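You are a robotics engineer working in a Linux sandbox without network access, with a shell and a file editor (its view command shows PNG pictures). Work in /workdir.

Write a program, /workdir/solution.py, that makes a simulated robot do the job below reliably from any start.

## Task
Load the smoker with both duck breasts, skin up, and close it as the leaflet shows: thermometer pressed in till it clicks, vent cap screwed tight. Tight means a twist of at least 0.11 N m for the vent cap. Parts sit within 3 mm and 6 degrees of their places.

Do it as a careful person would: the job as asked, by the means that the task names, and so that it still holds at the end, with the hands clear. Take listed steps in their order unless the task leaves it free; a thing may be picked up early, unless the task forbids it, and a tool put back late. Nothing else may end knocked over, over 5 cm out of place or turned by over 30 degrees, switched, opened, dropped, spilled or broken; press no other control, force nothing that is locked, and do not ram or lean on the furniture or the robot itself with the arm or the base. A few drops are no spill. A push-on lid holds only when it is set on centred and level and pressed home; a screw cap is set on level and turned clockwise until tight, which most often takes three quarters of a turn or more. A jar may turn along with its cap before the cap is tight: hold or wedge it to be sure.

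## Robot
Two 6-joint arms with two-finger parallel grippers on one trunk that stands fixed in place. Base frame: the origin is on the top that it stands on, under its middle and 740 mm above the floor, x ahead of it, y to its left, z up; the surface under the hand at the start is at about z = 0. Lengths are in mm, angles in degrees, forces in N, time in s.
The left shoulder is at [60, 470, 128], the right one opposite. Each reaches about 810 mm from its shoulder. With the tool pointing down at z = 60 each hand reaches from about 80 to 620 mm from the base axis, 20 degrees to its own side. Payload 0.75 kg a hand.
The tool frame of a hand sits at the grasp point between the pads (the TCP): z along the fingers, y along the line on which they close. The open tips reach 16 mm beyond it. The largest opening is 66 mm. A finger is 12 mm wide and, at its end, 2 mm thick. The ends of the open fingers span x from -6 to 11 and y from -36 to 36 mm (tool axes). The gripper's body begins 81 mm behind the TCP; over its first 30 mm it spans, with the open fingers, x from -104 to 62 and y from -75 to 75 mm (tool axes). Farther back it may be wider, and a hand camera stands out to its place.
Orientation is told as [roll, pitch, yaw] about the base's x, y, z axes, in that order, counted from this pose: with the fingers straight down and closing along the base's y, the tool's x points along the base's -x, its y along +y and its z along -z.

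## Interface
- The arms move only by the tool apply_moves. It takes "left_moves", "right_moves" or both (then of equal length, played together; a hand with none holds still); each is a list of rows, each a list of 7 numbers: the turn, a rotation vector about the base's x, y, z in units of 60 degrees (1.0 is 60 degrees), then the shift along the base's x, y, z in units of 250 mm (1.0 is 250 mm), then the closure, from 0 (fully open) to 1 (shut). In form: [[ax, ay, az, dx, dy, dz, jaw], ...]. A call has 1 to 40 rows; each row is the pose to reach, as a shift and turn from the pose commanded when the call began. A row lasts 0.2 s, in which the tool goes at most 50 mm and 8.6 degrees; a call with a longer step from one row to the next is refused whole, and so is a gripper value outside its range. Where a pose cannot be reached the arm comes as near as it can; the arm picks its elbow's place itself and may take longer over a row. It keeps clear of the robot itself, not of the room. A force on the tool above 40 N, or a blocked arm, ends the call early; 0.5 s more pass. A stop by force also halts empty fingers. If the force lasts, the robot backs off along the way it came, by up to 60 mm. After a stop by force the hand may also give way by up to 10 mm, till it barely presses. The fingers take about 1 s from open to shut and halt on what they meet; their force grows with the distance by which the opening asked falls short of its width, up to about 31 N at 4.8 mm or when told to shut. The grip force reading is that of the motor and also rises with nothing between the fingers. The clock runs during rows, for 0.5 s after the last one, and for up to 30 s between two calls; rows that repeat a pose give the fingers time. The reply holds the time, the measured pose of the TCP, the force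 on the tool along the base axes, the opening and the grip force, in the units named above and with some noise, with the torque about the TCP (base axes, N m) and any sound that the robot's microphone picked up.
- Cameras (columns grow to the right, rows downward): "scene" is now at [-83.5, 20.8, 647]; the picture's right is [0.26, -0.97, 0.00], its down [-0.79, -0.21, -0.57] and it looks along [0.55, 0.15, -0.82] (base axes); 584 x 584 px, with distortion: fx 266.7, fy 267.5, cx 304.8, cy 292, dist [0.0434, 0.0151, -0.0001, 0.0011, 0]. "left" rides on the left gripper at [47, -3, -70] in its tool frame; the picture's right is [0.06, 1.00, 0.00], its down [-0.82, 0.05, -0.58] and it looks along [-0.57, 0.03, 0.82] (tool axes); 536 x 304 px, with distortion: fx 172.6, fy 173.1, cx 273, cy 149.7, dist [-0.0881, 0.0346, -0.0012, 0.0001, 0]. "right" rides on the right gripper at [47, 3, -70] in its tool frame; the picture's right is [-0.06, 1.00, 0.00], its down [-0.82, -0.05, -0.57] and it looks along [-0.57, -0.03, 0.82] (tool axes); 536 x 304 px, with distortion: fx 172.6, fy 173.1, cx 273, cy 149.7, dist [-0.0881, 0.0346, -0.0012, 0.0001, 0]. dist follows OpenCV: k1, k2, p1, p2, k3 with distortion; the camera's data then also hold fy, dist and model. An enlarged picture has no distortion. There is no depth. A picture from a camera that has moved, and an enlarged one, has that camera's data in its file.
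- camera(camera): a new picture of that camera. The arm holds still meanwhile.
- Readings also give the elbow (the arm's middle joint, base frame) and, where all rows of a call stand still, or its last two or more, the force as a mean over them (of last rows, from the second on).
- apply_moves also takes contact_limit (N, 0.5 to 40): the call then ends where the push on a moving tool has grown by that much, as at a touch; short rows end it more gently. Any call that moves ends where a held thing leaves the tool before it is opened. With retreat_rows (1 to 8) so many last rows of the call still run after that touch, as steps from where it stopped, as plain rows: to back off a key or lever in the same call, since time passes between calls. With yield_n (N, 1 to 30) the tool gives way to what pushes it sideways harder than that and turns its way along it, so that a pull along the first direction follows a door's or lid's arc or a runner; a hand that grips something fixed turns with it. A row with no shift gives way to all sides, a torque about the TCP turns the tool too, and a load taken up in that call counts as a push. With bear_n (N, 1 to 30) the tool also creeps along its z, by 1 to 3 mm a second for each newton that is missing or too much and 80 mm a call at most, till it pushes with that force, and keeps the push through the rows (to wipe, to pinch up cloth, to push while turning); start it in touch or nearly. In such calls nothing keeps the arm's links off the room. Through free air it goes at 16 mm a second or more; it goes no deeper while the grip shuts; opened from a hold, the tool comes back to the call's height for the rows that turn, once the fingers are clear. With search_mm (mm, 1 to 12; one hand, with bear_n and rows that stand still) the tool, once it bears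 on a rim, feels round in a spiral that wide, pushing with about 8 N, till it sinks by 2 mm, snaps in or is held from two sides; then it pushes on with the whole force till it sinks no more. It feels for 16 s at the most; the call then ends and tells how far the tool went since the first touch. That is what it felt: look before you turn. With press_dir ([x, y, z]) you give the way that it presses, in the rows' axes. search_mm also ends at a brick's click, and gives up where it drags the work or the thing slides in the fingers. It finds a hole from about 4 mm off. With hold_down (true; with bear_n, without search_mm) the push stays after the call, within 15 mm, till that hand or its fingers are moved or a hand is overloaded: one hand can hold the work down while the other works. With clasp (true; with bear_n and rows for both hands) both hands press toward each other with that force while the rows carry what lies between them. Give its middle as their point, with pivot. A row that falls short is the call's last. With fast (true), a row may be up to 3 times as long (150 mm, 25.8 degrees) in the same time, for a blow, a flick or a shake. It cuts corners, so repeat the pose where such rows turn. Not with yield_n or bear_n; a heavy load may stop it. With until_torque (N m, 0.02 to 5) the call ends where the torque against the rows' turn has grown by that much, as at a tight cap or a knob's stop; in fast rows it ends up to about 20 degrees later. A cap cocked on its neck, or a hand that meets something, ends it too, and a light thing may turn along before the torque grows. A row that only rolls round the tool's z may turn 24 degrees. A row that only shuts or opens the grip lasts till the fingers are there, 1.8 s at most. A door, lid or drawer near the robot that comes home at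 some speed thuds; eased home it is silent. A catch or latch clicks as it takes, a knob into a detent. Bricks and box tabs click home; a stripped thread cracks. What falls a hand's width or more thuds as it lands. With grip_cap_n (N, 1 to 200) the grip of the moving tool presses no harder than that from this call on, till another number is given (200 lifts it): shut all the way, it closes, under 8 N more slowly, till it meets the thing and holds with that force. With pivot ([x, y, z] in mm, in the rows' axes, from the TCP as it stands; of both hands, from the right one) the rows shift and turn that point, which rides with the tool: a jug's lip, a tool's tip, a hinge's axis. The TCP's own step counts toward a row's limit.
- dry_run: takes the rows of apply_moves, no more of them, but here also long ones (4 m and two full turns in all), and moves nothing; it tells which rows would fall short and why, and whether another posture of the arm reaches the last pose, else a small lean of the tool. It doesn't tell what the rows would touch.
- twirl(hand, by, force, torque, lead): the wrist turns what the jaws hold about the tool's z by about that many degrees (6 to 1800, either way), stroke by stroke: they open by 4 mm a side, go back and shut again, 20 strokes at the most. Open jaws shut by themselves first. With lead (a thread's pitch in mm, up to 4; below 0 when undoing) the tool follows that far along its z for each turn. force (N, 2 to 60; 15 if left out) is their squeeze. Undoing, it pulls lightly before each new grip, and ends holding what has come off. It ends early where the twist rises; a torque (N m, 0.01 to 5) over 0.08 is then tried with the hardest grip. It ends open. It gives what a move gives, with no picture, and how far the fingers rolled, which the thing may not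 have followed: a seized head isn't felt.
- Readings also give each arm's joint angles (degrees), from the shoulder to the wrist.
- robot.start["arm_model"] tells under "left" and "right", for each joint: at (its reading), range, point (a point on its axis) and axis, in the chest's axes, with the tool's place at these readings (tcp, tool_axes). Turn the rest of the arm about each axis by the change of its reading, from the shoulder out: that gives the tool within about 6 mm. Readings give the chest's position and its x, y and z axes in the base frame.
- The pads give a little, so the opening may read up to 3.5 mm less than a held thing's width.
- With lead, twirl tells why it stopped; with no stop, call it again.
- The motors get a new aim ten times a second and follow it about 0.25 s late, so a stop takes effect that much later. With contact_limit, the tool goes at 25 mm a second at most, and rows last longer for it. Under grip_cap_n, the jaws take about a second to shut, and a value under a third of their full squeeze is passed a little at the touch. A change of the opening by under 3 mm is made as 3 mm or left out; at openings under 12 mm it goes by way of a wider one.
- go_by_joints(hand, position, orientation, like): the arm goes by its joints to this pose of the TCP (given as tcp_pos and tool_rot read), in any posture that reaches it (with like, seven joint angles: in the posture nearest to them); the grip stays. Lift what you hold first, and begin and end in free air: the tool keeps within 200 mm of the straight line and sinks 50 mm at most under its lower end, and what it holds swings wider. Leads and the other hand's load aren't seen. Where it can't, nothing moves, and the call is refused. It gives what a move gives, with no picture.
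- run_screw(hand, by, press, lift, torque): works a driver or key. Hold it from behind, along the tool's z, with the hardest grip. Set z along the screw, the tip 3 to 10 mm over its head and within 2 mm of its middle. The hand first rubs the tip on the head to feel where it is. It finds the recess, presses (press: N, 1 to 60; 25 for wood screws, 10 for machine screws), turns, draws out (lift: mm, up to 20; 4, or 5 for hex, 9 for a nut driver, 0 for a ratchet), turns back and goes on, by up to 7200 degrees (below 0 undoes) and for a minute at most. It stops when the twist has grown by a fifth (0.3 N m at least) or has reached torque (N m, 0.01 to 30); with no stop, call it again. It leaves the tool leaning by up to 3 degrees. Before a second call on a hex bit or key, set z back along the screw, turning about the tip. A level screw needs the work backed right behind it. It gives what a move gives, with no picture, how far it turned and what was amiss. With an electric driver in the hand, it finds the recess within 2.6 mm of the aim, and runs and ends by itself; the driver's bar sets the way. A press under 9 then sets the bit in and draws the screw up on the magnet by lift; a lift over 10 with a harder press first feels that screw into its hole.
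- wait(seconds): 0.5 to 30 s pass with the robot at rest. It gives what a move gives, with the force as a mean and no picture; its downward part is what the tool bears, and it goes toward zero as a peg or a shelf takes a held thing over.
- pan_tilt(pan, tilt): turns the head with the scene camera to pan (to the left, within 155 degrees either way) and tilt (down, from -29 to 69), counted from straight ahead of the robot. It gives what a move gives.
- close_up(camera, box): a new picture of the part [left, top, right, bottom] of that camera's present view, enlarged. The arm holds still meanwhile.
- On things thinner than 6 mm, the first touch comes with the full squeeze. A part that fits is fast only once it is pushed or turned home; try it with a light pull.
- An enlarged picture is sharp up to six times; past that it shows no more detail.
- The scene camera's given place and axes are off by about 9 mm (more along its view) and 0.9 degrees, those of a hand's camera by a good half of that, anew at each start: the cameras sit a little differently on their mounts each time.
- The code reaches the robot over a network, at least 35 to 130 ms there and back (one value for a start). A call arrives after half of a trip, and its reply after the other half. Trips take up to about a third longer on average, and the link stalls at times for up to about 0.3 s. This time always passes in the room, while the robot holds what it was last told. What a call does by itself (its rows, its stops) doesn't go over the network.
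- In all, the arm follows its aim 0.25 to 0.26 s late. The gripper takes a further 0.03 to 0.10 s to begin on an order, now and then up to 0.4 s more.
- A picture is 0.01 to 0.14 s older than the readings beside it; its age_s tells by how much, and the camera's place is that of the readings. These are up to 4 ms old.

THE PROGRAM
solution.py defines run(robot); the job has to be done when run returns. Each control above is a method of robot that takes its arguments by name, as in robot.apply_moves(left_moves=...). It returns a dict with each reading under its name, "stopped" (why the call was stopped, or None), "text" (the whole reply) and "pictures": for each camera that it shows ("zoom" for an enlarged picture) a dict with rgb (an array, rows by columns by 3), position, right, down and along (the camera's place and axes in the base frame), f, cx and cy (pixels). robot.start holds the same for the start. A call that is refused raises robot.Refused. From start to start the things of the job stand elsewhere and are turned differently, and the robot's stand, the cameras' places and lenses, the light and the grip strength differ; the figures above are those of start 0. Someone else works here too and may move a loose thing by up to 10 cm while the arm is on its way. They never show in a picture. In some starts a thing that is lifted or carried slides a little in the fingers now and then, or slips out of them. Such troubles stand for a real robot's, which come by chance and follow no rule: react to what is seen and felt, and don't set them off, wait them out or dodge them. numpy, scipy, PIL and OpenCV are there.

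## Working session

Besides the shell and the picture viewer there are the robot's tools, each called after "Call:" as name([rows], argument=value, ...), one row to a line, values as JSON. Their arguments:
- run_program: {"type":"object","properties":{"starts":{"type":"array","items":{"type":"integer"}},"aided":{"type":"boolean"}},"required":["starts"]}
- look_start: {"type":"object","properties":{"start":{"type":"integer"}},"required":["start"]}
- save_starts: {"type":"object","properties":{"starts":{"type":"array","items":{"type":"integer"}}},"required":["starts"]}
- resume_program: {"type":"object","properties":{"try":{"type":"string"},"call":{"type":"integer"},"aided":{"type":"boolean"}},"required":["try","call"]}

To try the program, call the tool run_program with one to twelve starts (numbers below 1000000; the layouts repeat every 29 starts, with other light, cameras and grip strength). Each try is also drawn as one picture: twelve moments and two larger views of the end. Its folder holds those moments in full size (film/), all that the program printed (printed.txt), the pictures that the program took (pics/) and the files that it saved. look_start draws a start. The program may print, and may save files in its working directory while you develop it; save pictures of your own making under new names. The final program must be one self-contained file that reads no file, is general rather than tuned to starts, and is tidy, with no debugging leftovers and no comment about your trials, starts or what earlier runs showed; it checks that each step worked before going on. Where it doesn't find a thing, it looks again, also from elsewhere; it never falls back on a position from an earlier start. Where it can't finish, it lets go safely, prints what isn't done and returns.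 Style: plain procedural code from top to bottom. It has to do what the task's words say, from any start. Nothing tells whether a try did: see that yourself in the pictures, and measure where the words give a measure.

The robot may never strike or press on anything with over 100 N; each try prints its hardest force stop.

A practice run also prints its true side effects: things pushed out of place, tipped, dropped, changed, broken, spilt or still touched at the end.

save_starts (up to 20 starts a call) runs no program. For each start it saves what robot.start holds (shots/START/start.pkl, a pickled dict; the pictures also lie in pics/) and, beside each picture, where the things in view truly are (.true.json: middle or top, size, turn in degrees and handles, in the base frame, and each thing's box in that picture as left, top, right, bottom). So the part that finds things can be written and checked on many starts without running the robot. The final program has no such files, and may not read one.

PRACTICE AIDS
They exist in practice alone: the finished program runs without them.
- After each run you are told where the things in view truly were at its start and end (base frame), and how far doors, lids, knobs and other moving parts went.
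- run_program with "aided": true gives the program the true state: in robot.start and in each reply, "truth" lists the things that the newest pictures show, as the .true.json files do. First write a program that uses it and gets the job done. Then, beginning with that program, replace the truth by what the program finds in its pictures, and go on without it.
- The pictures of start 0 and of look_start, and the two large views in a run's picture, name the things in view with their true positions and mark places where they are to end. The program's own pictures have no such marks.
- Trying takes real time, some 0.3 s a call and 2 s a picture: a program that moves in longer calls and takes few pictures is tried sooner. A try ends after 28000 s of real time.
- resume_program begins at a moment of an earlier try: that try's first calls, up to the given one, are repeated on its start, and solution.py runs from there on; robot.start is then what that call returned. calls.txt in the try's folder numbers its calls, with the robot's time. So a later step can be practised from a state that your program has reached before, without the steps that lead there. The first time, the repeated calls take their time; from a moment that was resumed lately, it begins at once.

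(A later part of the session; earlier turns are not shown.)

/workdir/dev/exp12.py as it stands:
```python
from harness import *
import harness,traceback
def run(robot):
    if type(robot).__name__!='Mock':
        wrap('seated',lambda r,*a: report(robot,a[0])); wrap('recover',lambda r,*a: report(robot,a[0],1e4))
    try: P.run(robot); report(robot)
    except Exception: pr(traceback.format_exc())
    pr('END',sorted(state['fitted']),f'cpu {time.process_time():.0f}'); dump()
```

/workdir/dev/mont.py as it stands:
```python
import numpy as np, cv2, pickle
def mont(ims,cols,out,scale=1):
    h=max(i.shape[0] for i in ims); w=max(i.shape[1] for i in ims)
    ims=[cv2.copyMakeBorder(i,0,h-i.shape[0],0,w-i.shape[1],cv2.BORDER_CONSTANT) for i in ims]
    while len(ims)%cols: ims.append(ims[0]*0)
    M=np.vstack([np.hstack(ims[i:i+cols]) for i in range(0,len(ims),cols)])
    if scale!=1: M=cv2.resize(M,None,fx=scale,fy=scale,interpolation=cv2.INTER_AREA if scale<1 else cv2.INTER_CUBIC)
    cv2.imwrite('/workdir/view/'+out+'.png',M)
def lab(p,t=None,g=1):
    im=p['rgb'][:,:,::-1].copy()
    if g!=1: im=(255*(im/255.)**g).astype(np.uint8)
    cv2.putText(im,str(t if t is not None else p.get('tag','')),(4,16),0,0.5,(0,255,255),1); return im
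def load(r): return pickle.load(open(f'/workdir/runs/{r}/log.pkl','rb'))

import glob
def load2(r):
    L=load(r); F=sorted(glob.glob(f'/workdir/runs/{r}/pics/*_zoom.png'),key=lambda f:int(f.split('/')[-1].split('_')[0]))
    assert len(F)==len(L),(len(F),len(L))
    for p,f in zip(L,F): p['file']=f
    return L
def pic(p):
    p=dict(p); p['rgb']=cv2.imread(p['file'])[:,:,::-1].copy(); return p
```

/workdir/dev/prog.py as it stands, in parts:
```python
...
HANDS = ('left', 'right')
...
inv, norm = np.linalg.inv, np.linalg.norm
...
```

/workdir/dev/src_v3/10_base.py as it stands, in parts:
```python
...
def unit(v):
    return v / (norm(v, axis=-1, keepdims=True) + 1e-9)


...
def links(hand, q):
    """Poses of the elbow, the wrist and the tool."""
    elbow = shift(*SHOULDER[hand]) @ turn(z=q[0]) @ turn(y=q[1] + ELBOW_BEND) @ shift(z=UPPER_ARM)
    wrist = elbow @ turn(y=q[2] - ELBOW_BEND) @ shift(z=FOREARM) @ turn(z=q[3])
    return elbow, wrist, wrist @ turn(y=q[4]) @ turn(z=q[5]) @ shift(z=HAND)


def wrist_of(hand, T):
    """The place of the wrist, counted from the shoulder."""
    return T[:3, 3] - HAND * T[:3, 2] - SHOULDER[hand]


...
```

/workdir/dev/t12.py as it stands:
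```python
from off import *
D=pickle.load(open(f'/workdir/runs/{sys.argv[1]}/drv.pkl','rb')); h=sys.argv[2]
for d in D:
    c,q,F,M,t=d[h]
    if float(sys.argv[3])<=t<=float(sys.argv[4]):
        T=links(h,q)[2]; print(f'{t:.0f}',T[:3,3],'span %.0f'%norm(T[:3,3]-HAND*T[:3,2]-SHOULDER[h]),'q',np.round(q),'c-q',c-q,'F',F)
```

```bash
cd /workdir/dev; cat > t13.py <<'E'
from off import *
rows=[]
for d in sorted(glob.glob('/workdir/runs/02[456]_start*')):
    D=pickle.load(open(d+'/drv.pkl','rb'))
    for h in HANDS:
        for a,b in zip(D,D[1:]):
            c,q,F,M,t=b[h]; dq=q-a[h][1]
            if abs(c-q).max()>8 or abs(dq[1:3]).min()<.15: continue
            T=links(h,q)[2]; w=wrist_of(h,T); rows.append((int(d.split('start')[1]),norm(w),np.sign(dq[1]),np.sign(dq[2]),np.array(F)@unit(w),norm(F)))
R=np.array(rows)
for s in((-1,1),(1,-1),(1,1),(-1,-1)):
    print(s,end=' ')
    for lo in range(500,600,12):
        m=(R[:,2]==s[0])&(R[:,3]==s[1])&(R[:,1]>=lo)&(R[:,1]<lo+12)
        print(f'{lo}:',*(['%.0f/%.0f'%(np.median(R[m,4]),R[m,5].max()),f'n{m.sum()}'] if m.any() else ['-']),end=' | ')
    print()
E
python t13.py;  python t12.py 026_start232 left 800 860 | cut -c1-150 | head -16; awk -F'[][]' '$2>=795 && $2<=900' ../runs/026_start232/log.txt | grep -E '^\[[0-9]+\] +([A-Z]|detect pan)' | cut -c1-100 | head -40
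```

```text
(-1, 1) 500: 14/22 n45 | 512: 15/24 n81 | 524: 16/24 n121 | 536: 17/23 n104 | 548: 18/24 n138 | 560: 20/26 n102 | 572: 21/38 n61 | 584: 22/37 n11 | 596: 23/26 n3 | 
(1, -1) 500: -13/19 n82 | 512: -13/20 n115 | 524: -14/18 n159 | 536: -15/23 n171 | 548: -16/23 n202 | 560: -18/26 n257 | 572: -19/24 n156 | 584: -21/27 n78 | 596: -21/26 n27 | 
(1, 1) 500: 3/13 n41 | 512: 3/24 n64 | 524: 3/15 n91 | 536: 4/19 n86 | 548: 3/22 n83 | 560: 3/26 n54 | 572: 4/18 n27 | 584: 3/11 n13 | 596: -14/15 n1 | 
(-1, -1) 500: -3/14 n32 | 512: -2/11 n39 | 524: -2/9 n55 | 536: -2/12 n75 | 548: -3/20 n80 | 560: -2/23 n68 | 572: -3/21 n32 | 584: -3/26 n13 | 596: 21/33 n7 | 
804 [425.7 -68.4  50.8] span 596 q [-56.  58.  32.  -1.  72.   2.] c-q [ 0.1  0.1 -3.8 -0.1  2.2  0. ] F [10.1, -15.5, -3.6]
805 [425.7 -68.4  50.9] span 596 q [-56.  58.  32.  -1.  72.   2.] c-q [ 0.1  0.1 -3.7 -0.1  2.2  0. ] F [8.2, -12.8, -4.2]
811 [425.7 -68.6  51.5] span 596 q [-56.  58.  32.  -1.  71.   2.] c-q [ 0.1  0.1 -3.8 -0.1  2.3  0. ] F [6.7, -11.1, -4.3]
812 [425.7 -68.6  51.6] span 596 q [-56.  58.  32.  -1.  72.   2.] c-q [ 0.1  0.1 -3.8 -0.1  2.2  0. ] F [6.5, -9.3, -5.4]
815 [425.6 -68.1  49.6] span 596 q [-55.  58.  32.  -1.  71.   2.] c-q [ 31.7 -72.   94.6 -25.4 -30.8  49.3] F [-4.8, 7.2, -2.3]
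817 [422.6 -63.8  61.1] span 596 q [-56.  57.  32.  -1.  73.   2.] c-q [ 0.1 -5.9 -1.5 -0.3  1.  -0.2] F [17.0, -25.3, -13.8]
826 [276.3 366.8 130.4] span 283 q [-19. -27. 136.  -9.  61.  42.] c-q [ 15.9 -11.3  -6.6  -5.4  16.6  13.9] F [2.1, -0.1, 1.3]
828 [276.4 366.9 130.3] span 282 q [-19. -27. 136.  -9.  61.  42.] c-q [ 0.   0.  -0.  -0.   0.1 -0.2] F [-0.5, -1.7, -0.6]
830 [277.6 366.4 172.5] span 312 q [-19. -29. 129.  -8.  69.  40.] c-q [ 0.3 -0.8 -1.2 -0.2  0.9  0.2] F [1.0, 0.9, -6.9]
832 [263.8 465.8 289.4] span 412 q [ -2. -29. 106.   1. 102.  -1.] c-q [ 1.6  0.3 -0.7 -0.5  0.6  0.6] F [-6.5, -0.6, -8.4]
833 [260.9 469.6 290.2] span 413 q [ -0. -29. 105.   0. 103.  -0.] c-q [-0.4  0.2 -0.4  0.4 -0.5  0.3] F [-1.0, -1.2, 1.0]
842 [244.7 242.2 182.5] span 385 q [-51. -12. 112.   1.  79.  10.] c-q [-0.3  0.6 -1.3  0.1 -0.4  0.1] F [-6.0, 7.4, -3.9]
844 [244.9 241.3 182.1] span 386 q [-51. -12. 112.   1.  79.  10.] c-q [-0.2  0.5 -1.2  0.1 -0.2  0.1] F [1.8, -2.5, 1.8]
847 [305.6 157.  108.6] span 447 q [-49.  13.  96.  -6.  74.  -0.] c-q [-0.   0.  -1.1 -0.1  0.  -0.5] F [-7.2, 8.3, -1.5]
848 [305.8 156.3 108.8] span 448 q [-49.  13.  96.  -6.  74.  -1.] c-q [ 0.  -0.1 -0.9 -0.  -0.  -0.2] F [-5.7, 5.8, -0.9]
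850 [297.7 157.8  73.3] span 430 q [-50.  15. 101.  -6.  68.  -1.] c-q [-0.3  0.4 -0.1  0.  -0.3  0.2] F [2.5, -1.4, 4.3]
[795]   STOP stopped in row 12 (left hand): the force on the tool passed its limit at 40 N (the read
[795] TRAVEL left False
[795] SET_DOWN lid False cpu 229
[796]   STOP stopped in row 5 (left hand): the force on the tool passed its limit at 40 N (the readi
[798]   STOP stopped in row 4 (left hand): the force on the tool passed its limit at 40 N (the readi
[798] TRAVEL left False
[798]   detect pan scene #457 0.27 344.1 249.5 -1.2 yaw 3 tilt 1
[805]   detect pan right #466 0.48 364.0 282.9 -1.2 yaw 91 tilt 1
[812] LOCATE_PAN True cpu 232
[812] TAKE_STOCK lid True cpu 232
[812] RECOVER lid True cpu 232
[812] TRUE lid 351.9 46.6 18.5 yaw 0 tilt 3 | believed 346.3 45.2 13.9 tilt 14
[812] PLAN lid left seat lean 32 0.0 0.0 87.5 0
[815]   STOP stopped in row 7 (left hand): the force on the tool passed its limit at 40 N (the readi
[815] TRAVEL left False
[815] PUT lid False cpu 233
[826]   STOP stopped in row 37 (left hand): the held thing left the tool; the commanded pose is now 
[826] TRAVEL left False
[833]   detect pan scene #471 0.56 333.8 435.7 -0.3 yaw 90 tilt 0
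[833] LOCATE_PAN True cpu 235
[833] TAKE_STOCK lid True cpu 237
[833] RECOVER lid True cpu 237
[833] TRUE lid 271.7 -36.3 11.5 yaw 0 tilt 8 | believed 273.4 -42.6 12.7 tilt 8
[844] INSPECT lid True cpu 237
[844] LOCATE lid True cpu 237
[844] PLAN lid left seat lean 0 0.0 0.0 87.5 0
[851] CLOSE_IN lid left True cpu 238
[854] TAKE lid left True cpu 238
[854] PLAN lid left seat lean 0 0.0 0.0 87.5 0
```

```bash
cd /workdir; ls dev dev/src; wc -l dev/src/*; cat solution.py
```

```text
dev:
__pycache__
a1.py
a2.py
allv.pkl
armerr.pkl
base0.py
build.sh
d_duck.py
d_duck2.py
d_duck3.py
d_duck4.py
d_duck5.py
d_pan.py
d_sec.py
d_tray.py
dims.py
e1.py
e2.py
ed.py
exp1.py
exp10.py
exp11.py
exp12.py
exp2.py
exp3.py
exp4.py
exp5.py
exp6.py
exp7.py
exp8.py
exp9.py
fit0.py
harness.py
ins.py
lg.py
m_arm.py
m_fing.py
m_pan.py
m_pan2.py
m_pan3.py
m_parts.py
mock.py
mock2.py
mont.py
off.py
ov.py
prog.py
src
src_v1
src_v2
src_v3
sur.py
sv.py
t1.py
t10.py
t11.py
t12.py
t13.py
t2.py
t3.py
t4.py
t5.py
t6.py
t7.py
t8.py
t9.py
t_col.py
t_det.py
t_det2.py
t_ekf.py
t_hunt.py
t_ins.py
t_plan.py
v1.py
v2.py
v_ims.py
v_mask.py
vv.py

dev/src:
10_base.py
20_shapes.py
30_belief.py
40_fit.py
45_find.py
50_move.py
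60_plan.py
65_search.py
70_act.py
80_close.py
90_run.py
  100 dev/src/10_base.py
  167 dev/src/20_shapes.py
  146 dev/src/30_belief.py
  193 dev/src/40_fit.py
  234 dev/src/45_find.py
  142 dev/src/50_move.py
  245 dev/src/60_plan.py
  167 dev/src/65_search.py
  206 dev/src/70_act.py
   92 dev/src/80_close.py
  126 dev/src/90_run.py
 1818 total
import sys; sys.path.insert(0,'/workdir/dev')
from exp12 import run
```

```bash
cd /workdir/dev; cat src/10_base.py src/20_shapes.py src/30_belief.py
```

```text
"""Loads the stovetop smoker and closes it in the order that its leaflet shows.

Parts are found by fitting their edges to the pictures. One Kalman filter holds the parts' poses
together with the errors of the arms and cameras, so every picture also calibrates the robot.
Lengths are in mm, angles in degrees, poses are 4 x 4 matrices.
"""
import itertools

import cv2
import numpy as np

HANDS = ('left', 'right')
PARTS = ('pan', 'cup', 'puck', 'tray', 'rack', 'duck1', 'duck2', 'lid', 'thermometer', 'cap')
state = {}
inv, norm = np.linalg.inv, np.linalg.norm


# ---------------------------------------------------------------- poses

def turn(x=0.0, y=0.0, z=0.0):
    T = np.eye(4)
    T[:3, :3] = cv2.Rodrigues(np.radians([x, y, z]))[0]
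    return T


def shift(x=0.0, y=0.0, z=0.0):
    T = np.eye(4)
    T[:3, 3] = x, y, z
    return T


def twist(d):
    return shift(*d[:3]) @ turn(*d[3:])


def untwist(T):
    return np.r_[T[:3, 3], np.degrees(cv2.Rodrigues(T[:3, :3])[0].ravel())]


def apart(A, B):
    """The distance and the angle between two poses."""
    d = untwist(inv(A) @ B)
    return norm(d[:3]), norm(d[3:])


def carry(T, points):
    return points @ T[:3, :3].T + T[:3, 3]


def unit(v):
    return v / (norm(v, axis=-1, keepdims=True) + 1e-9)


def tilt_of(T):
    return np.degrees(np.arccos(np.clip(T[2, 2], -1, 1)))


def yaw_of(T):
    return np.degrees(np.arctan2(T[1, 0] - T[0, 1], T[0, 0] + T[1, 1]))


DOWN = np.diag([-1.0, 1.0, -1.0, 1.0])


# ---------------------------------------------------------------- arms

SHOULDER = {'left': np.array([60.0, 470.0, 128.0]), 'right': np.array([60.0, -470.0, 128.0])}
WAITING = {hand: shift(260, SHOULDER[hand][1], 290) @ DOWN for hand in HANDS}
UPPER_ARM, FOREARM, HAND, ELBOW_BEND = 305.9, 300.0, 199.8, 11.3


def links(hand, q):
    """Poses of the elbow, the wrist and the tool."""
    elbow = shift(*SHOULDER[hand]) @ turn(z=q[0]) @ turn(y=q[1] + ELBOW_BEND) @ shift(z=UPPER_ARM)
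    wrist = elbow @ turn(y=q[2] - ELBOW_BEND) @ shift(z=FOREARM) @ turn(z=q[3])
    return elbow, wrist, wrist @ turn(y=q[4]) @ turn(z=q[5]) @ shift(z=HAND)


def wrist_of(hand, T):
    """The place of the wrist, counted from the shoulder."""
    return T[:3, 3] - HAND * T[:3, 2] - SHOULDER[hand]


def joints(hand, T):
    w = wrist_of(hand, T)
    span = np.clip(norm(w), 50, UPPER_ARM + FOREARM - 0.01)
    base = np.degrees(np.arctan2(w[1], w[0]))
    upper = np.degrees(np.arctan2(np.hypot(w[0], w[1]), w[2])
                       - np.arccos((UPPER_ARM ** 2 + span ** 2 - FOREARM ** 2) / (2 * UPPER_ARM * span)))
    bend = 180 - np.degrees(np.arccos((UPPER_ARM ** 2 + FOREARM ** 2 - span ** 2) / (2 * UPPER_ARM * FOREARM)))
    M = (turn(z=base) @ turn(y=upper + bend)).T @ T
    wrist = np.degrees([np.arctan2(M[1, 2], M[0, 2]), np.arccos(np.clip(M[2, 2], -1, 1)), np.arctan2(M[2, 1], -M[2, 0])])
    return np.r_[base, upper - ELBOW_BEND, bend + ELBOW_BEND, wrist]


def read_pose(reply, hand):
    roll, pitch, yaw = reply[hand + '_tool_rot']
    return shift(*reply[hand + '_tcp_pos']) @ turn(z=yaw) @ turn(y=pitch) @ turn(x=roll) @ DOWN


# ---------------------------------------------------------------- shapes
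# A part's frame lies in the middle of its foot. A solid is (round, x, y, a, b, bottom, top, wall).
# An edge sample is a point, its direction and a radius: with a radius it is a rod's outline.

def block(a, b, bottom, top, wall=0.0, x=0.0, y=0.0):
    return False, x, y, a, b, bottom, top, wall


def drum(r, bottom, top, wall=0.0, x=0.0, b=None):
    return True, x, 0.0, r, b or r, bottom, top, wall


def line(a, b, count, radius=0.0):
    a, b = np.array(a, float), np.array(b, float)
    t = (np.arange(count)[:, None] + 0.5) / count
    return np.c_[a + t * (b - a), np.tile(unit(b - a), (count, 1)), np.full(count, radius)]


def rod(a, b, count, radius):
    return np.vstack([line(a, b, count, radius), line(b, a, count, radius)])


def oval(a, z, count=36, x=0.0, b=None, power=2.0, radius=0.0):
    b = b or a
    t = np.linspace(0, 2 * np.pi, 721)
    curve = np.c_[np.cos(t), np.sin(t)]
    curve = curve / (abs(curve) ** power).sum(1, keepdims=True) ** (1 / power) * [a, b]
    length = np.r_[0, np.cumsum(norm(np.diff(curve, axis=0), axis=1))]
    i = np.searchsorted(length, (np.arange(count) + 0.5) / count * length[-1])
    return np.c_[curve[i] + [x, 0], np.full(count, z), unit(curve[i + 1] - curve[i - 1]), np.zeros(count), np.full(count, radius)]


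def frame(a, b, z, radius=0.0, corner=10.0):
    sides = [line((s * (corner - a), -s * b, z), (s * (a - corner), -s * b, z), 18, radius) for s in (1, -1)]
    ends = [line((s * a, s * (corner - b), z), (s * a, s * (b - corner), z), 14, radius) for s in (1, -1)]
    return np.vstack(sides + ends)


def bead(a, b, top, radius):
    return np.vstack([frame(a - radius, b - radius, top - radius, s * radius) for s in (1, -1)])


def upright(r, bottom, top, count=4, x=0.0, y=0.0):
    return rod((x, y, bottom), (x, y, top), count, r)


VENT, GROMMET = -88.3, 98.5
ROUND = ('cup', 'puck', 'cap', 'thermometer')
SOLIDS = {
    'pan': [block(119.8, 82.3, 0, 92.8, 2.4), block(118, 80, 0, 4), drum(33, 4, 9, 4.2),
            *[block(8.4, 79, 4, 30.2, x=s * 108.8) for s in (1, -1)],
            *[block(11, 35, 73, 79.3, x=s * 131) for s in (1, -1)]],
    'cup': [drum(28, 0, 15.5, 3.2), drum(26, 0, 5)],
    'puck': [drum(23.4, 0, 19)],
    'tray': [block(112.8, 75.1, 0, 11.5, 2.2), block(112, 74, 0, 3), drum(8.8, 3, 20)],
    'rack': [block(5, 22, 46, 56)],
    'duck': [drum(27, 4, 13.5, b=60.3), drum(22, 0, 19, b=53), drum(14, 19, 26, b=40)],
    'lid': [block(120, 82.5, 7, 10.7), block(116, 78.5, 0, 7), drum(18.3, 21.5, 36), drum(9, 10, 22), drum(10.5, 10, 25, 3.7, VENT),
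            drum(10, 10, 16, 7, GROMMET)],
    'cap': [drum(15.8, 0, 16.7)],
    'thermometer': [drum(22, 39, 49.7), drum(9, 33, 39), drum(2.4, 2, 33)],
    'holder': [drum(13, 0, 34)],
}
EDGES = {
    'pan': [bead(120, 82.5, 94, 1.3), frame(120, 82.5, 0), frame(100.4, 79.6, 4),
            oval(28.8, 4), oval(28.8, 8), oval(33, 4), oval(33, 10.5),
            *[line((s * x, -60, 30.2), (s * x, 60, 30.2), 14) for s in (1, -1) for x in (100.2, 116.7)],
            *[line((s * 142, -26, 79.3), (s * 142, 26, 79.3), 8) for s in (1, -1)]],
    'cup': [oval(28, 15.7), oval(24.5, 14.9), oval(24.5, 5), oval(28, 0), upright(28, 1, 15)],
    'puck': [oval(23.4, 19), oval(23.4, 0), upright(23.4, 1, 18)],
    'tray': [bead(113, 75.3, 12.8, 1.3), frame(109.7, 72, 3.5), frame(112.6, 74.9, 0),
             oval(7.8, 20, 20, radius=1), oval(8.8, 3, 20), upright(8.8, 4, 19)],
    'rack': [bead(101.4, 65.6, 25.3, 2), rod((0, -20, 51.3), (0, 20, 51.3), 12, 5.7),
             *[rod((x, -55, 23.3), (x, 55, 23.3), 4, 1.3) for x in (np.arange(10) - 4.5) * 18.2],
             *[upright(2, 2, 19, 3, x, y) for x in (-99, 99) for y in (-55, 55)]],
    'duck': [oval(27.3, 13.5, 72, b=60.6, power=2.4), oval(27.3, 5.3, 40, b=60.6, power=2.4)],
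    'lid': [frame(120, 82.5, 10.7), frame(120, 82.5, 7), oval(16.5, 35.3, 28, radius=2), oval(18.5, 21.8, 28), upright(18.5, 23, 34),
            oval(10.6, 25, 16, VENT), oval(6.7, 25.3, 16, VENT), oval(10.6, 10.7, 16, VENT),
            oval(10.1, 17, 16, GROMMET), oval(2.7, 16, 10, GROMMET), oval(10, 10.7, 16, GROMMET)],
    'cap': [oval(15.8, 16.7), oval(15.8, 0), upright(15.8, 1, 15)],
    'thermometer': [oval(22, 49.7), oval(22, 39), oval(19.8, 50), upright(22, 40, 49, 3), oval(9, 33, 16), upright(2.45, 6, 31, 10)],
    'holder': [oval(13, 34, 24), oval(13, 0, 24), upright(13, 2, 32, 8)],
}
EDGES = {kind: np.vstack(pieces) for kind, pieces in EDGES.items()}


def kind_of(name):
    return name.rstrip('12')


def middle_of(kind):
    return np.array([0, 0, (EDGES[kind][:, 2].min() + EDGES[kind][:, 2].max()) / 2])


def size_of(kind):
    return norm(EDGES[kind][:, :3] - middle_of(kind), axis=1).max()


def finger_edges(width):
    pairs = (((7, 0, 16.3), (-1.3, 0, 16), 6), ((7.3, 1.6, 16.3), (12.9, 13.4, -10.9), 14), ((-2.4, 0, 15.9), (-17.2, 4.1, -24.9), 14))
    return np.vstack([line(*[(x, s * (width / 2 + y), z) for x, y, z in (a, b)], count) for s in (1, -1) for a, b, count in pairs])


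FINGER = np.array([(8.1, 0, 16.3), (-2.4, 0, 16), (7.3, 1.6, 16.3), (-2.4, 1.6, 16), (12.9, 13.4, -11), (-11, 13.4, -11),
                   (20, 22, -50), (-26, 22, -50), (20, 6, -50), (-26, 6.6, -50), (18, 24, -64), (18, 6, -64)])
CARRIAGE = np.array([(30, 12, -45), (30, 60, -45), (0, 25, -55), (0, 60, -55)])


def fingers(width, shape=FINGER):
    return [(shape + [0, width / 2, 0]) * [1, s, 1] for s in (1, -1)]


GRIPPER = [block(30, 75, -112, -81), block(26, 23, -140, -81, x=-80), block(10, 10, -92, -66, x=53), block(36, 32, -200, -112)]
BALL = unit(np.array([p for p in itertools.product((-1.0, 0.0, 1.0), repeat=3) if any(p)]))


def corners(solid):
    _, x, y, a, b, bottom, top, _ = solid
    return np.array(list(itertools.product((x - a, x + a), (y - b, y + b), (bottom, top))))


def distance(solids, points):
    """How far points are from the solids; below zero inside them."""
    least = np.full(len(points), np.inf)
    for is_round, x, y, a, b, bottom, top, wall in solids:
        flat = abs(points[:, :2] - [x, y])
        side = (norm(flat / [a, b], axis=1) - 1) * min(a, b) if is_round else (flat - [a, b]).max(1)
        side = np.maximum(side, -side - wall) if wall else side
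        least = np.minimum(least, np.maximum(side, np.maximum(bottom - points[:, 2], points[:, 2] - top)))
    return least


def passage(is_round, a, b, start, ray):
    """Where rays enter and leave an upright prism of endless height, as fractions of their length."""
    o, d = start[:2] / [a, b], ray[:, :2] / [a, b]
    if is_round:
        square = (d * d).sum(1) + 1e-12
        middle = -(d @ o) / square
        half = np.sqrt(np.maximum(middle ** 2 - (o @ o - 1) / square, 0))
        return middle - half, middle + half
    near, far = (-np.sign(d + 1e-12) - o) / (d + 1e-12), (np.sign(d + 1e-12) - o) / (d + 1e-12)
    return near.max(1), far.min(1)


def hidden(solids, eye, points):
    """Which points the solids hide from the eye."""
    ray = points - eye
    depth = np.zeros(len(points))
    for is_round, x, y, a, b, bottom, top, wall in solids:
        start = eye - [x, y, 0]
        levels = (np.array([[bottom + 0.3], [top - 0.3]]) - eye[2]) / (ray[:, 2] + 1e-9)
        low, high = np.maximum(levels.min(0), 0), np.minimum(levels.max(0), 1)
        for sign, inset in ((1, 0.3), (-1, wall - 0.3))[:2 if wall else 1]:
            enter, leave = passage(is_round, a - inset, b - inset, start, ray)
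            depth += sign * np.maximum(np.minimum(leave, high) - np.maximum(enter, low), 0)
    return depth * norm(ray, axis=1) > 0.6


def outline(edges, eye):
    """The points and directions of edge samples as seen from the eye."""
    points, along, radius = edges[:, :3], edges[:, 3:6], edges[:, 6:]
    back = eye - points
    back = back - along * (back * along).sum(1, keepdims=True)
    lean = np.clip(abs(radius) / norm(back, axis=1, keepdims=True), 0, 1)
    return points + radius * np.sqrt(1 - lean ** 2) * unit(np.cross(along, back)) + abs(radius) * lean * unit(back), along


# ---------------------------------------------------------------- belief
# An arm's errors are its joints' offsets, their play, their sag under its own weight, their sag under
# a load and its base's place.

PLAY = np.array([0.25, 0.15, 0.2, 0.25, 0.25, 0.15])
PLAY_TRAVEL = np.array([1.5, 8.0, 8.0, 1.5, 2.0, 2.0])
SPREAD = {**{hand: np.r_[0.9, 0.9, 0.9, 2.2, 2.2, 2.2, PLAY, 0.5, 0.5, 0.4, 0.4, 0.0, 1.5, 1.5, 1.0] for hand in HANDS},
          **{hand + ' camera': np.r_[4.5, 4.5, 4.5, 0.4, 0.4, 0.4] for hand in HANDS},
          'scene camera': np.r_[5.0, 5.0, 10.0, 0.7, 0.7, 0.7],
          **{name: np.ones(6) for name in PARTS}}
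ENDS = np.cumsum([len(spread) for spread in SPREAD.values()])
SLOT = {name: np.arange(end - len(spread), end) for (name, spread), end in zip(SPREAD.items(), ENDS)}
FIT_NOISE = np.array([0.25, 0.25, 0.3, 0.15, 0.15, 0.1])


def camera_pose(picture):
    T = shift(*picture['position'])
    u, _, v = np.linalg.svd(np.array([picture['right'], picture['down'], picture['along']]).T)
    T[:3, :3] = u @ v
    return T


def begin(robot):
    start = robot.start
    state.clear()
    state.update(robot=robot, reply=start, lens=start['pictures'], head=camera_pose(start['pictures']['scene']),
                 errors=np.zeros(ENDS[-1]), cover=np.diag(np.concatenate(list(SPREAD.values())) ** 2),
                 poses={}, parent={}, fitted=set(), fallen=set(), fixtures={}, heard=[], failures=[], setbacks=0, before=None,
                 random=np.random.default_rng(0),
                 drive={hand: dict(jaw=0.0, weight=0.0, emptied=False, rub=np.ones(6)) for hand in HANDS},
                 q={hand: joints(hand, read_pose(start, hand)) for hand in HANDS},
                 mount={hand: inv(read_pose(start, hand)) @ camera_pose(start['pictures'][hand]) for hand in HANDS})


def joint_errors(hand, q, errors):
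    e = errors[SLOT[hand]]
    elbow, wrist, tool = links(hand, q)
    outward = np.array([np.cos(np.radians(q[0])), np.sin(np.radians(q[0])), 0])
    weight = np.cross(tool[:3, 2], [0, 0, -1])
    wrist_levers = [weight @ wrist[:3, 2], weight @ wrist[:3, 1]]
    reaches = [(a[:3, 3] - b) @ outward / 300 for a, b in ((wrist, SHOULDER[hand]), (tool, SHOULDER[hand]), (tool, elbow[:3, 3]))]
    sag = e[12:16] * [reaches[0] - 1.3, reaches[2] - 1, *wrist_levers] + e[16] * np.r_[reaches[1:], 2 * np.array(wrist_levers)]
    return e[:6] + e[6:12] + np.r_[0, sag, 0]


def where(name, errors=None):
    """The believed true pose of a hand, a camera or a part."""
    errors = state['errors'] if errors is None else errors
    e = errors[SLOT[name]]
    if name in HANDS:
        q = state['q'][name]
        return shift(*e[17:]) @ links(name, q + joint_errors(name, q, errors))[2]
    if name == 'scene camera':
        return state['head'] @ twist(e)
    if name.endswith('camera'):
        hand = name.split()[0]
        return where(hand, errors) @ state['mount'][hand] @ twist(e)
    own = state['poses'][name] @ twist(e)
    return where(state['parent'][name], errors) @ own if state['parent'][name] else own


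def holder(name):
    return state['parent'].get(name) if state['parent'].get(name) in HANDS else None


def load_of(hand):
    return [name for name in state['poses'] if holder(name) == hand]


def lineage(name):
    """A thing and all that carries it."""
    parent = name.split()[0] if name.endswith('camera') else state['parent'].get(name)
    return {name} | (lineage(parent) if parent in SLOT else set())


def forget(slots):
    state['errors'][slots] = state['cover'][slots] = state['cover'][:, slots] = 0


def loosen(name, spread):
    """Trust a part's pose less: along its carrier's axes, and about the fingertips if it is held."""
    own = state['poses'][name]
    pivot = shift(z=8) if holder(name) else shift(*own[:3, 3])
    root = np.array([untwist(inv(own) @ pivot @ twist(d) @ inv(pivot) @ own) for d in np.diag(spread) / 100]).T * 100
    state['cover'][np.ix_(SLOT[name], SLOT[name])] += root @ root.T


def set_part(name, T, spread, parent=None):
    """Believe anew that a part is at T: in a hand, on another part or loose."""
    if holder(name):
        expect_load(holder(name), 0.0)
    state['poses'][name] = inv(where(parent)) @ T if parent else T
    state['parent'][name] = parent
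    forget(SLOT[name])
    loosen(name, spread)


def expect_load(hand, weight):
    slot = SLOT[hand][16]
    forget(slot)
    state['errors'][slot], state['cover'][slot, slot], state['drive'][hand]['weight'] = 0.04 * weight, (0.024 * weight) ** 2, weight


def note_joints(hand, q):
    keep = np.exp(-abs(q - state['q'][hand]) / PLAY_TRAVEL)
    i = SLOT[hand][6:12]
    state['q'][hand] = q
    state['errors'][i] *= keep
    state['cover'][i] *= keep[:, None]
    state['cover'][:, i] *= keep
    state['cover'][i, i] += (1 - keep ** 2) * PLAY ** 2


def relation(viewer, name):
    """The pose of one thing in the frame of another, and its derivative by the errors."""
    T = inv(where(viewer)) @ where(name)
    slope = np.zeros((6, ENDS[-1]))
    for key in lineage(viewer) ^ lineage(name):
        for i in SLOT[key]:
            errors = state['errors'].copy()
            errors[i] += 0.1
            slope[:, i] = untwist(inv(T) @ inv(where(viewer, errors)) @ where(name, errors)) / 0.1
    return T, slope


def learn(slope, root, change, precision):
    """Take in a fit, which is told in units of its prior's spread (root)."""
    gain = state['cover'] @ slope.T @ inv(root).T
    state['errors'] += gain @ change
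    state['cover'] -= gain @ (np.eye(6) - inv(precision)) @ gain.T
    for name in state['poses']:
        state['poses'][name] = state['poses'][name] @ twist(state['errors'][SLOT[name]])
        state['errors'][SLOT[name]] = 0


def assume_level(name, carrier, z):
    """Believe that a part rests level at this height on its carrier."""
    T, slope = relation(carrier, name)
    root = np.linalg.cholesky(slope @ state['cover'] @ slope.T + np.eye(6) * 1e-3)
    spread = np.array([1e3, 1e3, 0.4, 0.25, 0.25, 1e3])
    miss = untwist(inv(T) @ shift(*T[:2, 3], z) @ turn(z=yaw_of(T))) / spread
    weight = root / spread[:, None]
    precision = np.eye(6) + weight.T @ weight
    learn(slope, root, np.linalg.solve(precision, weight.T @ miss), precision)
```

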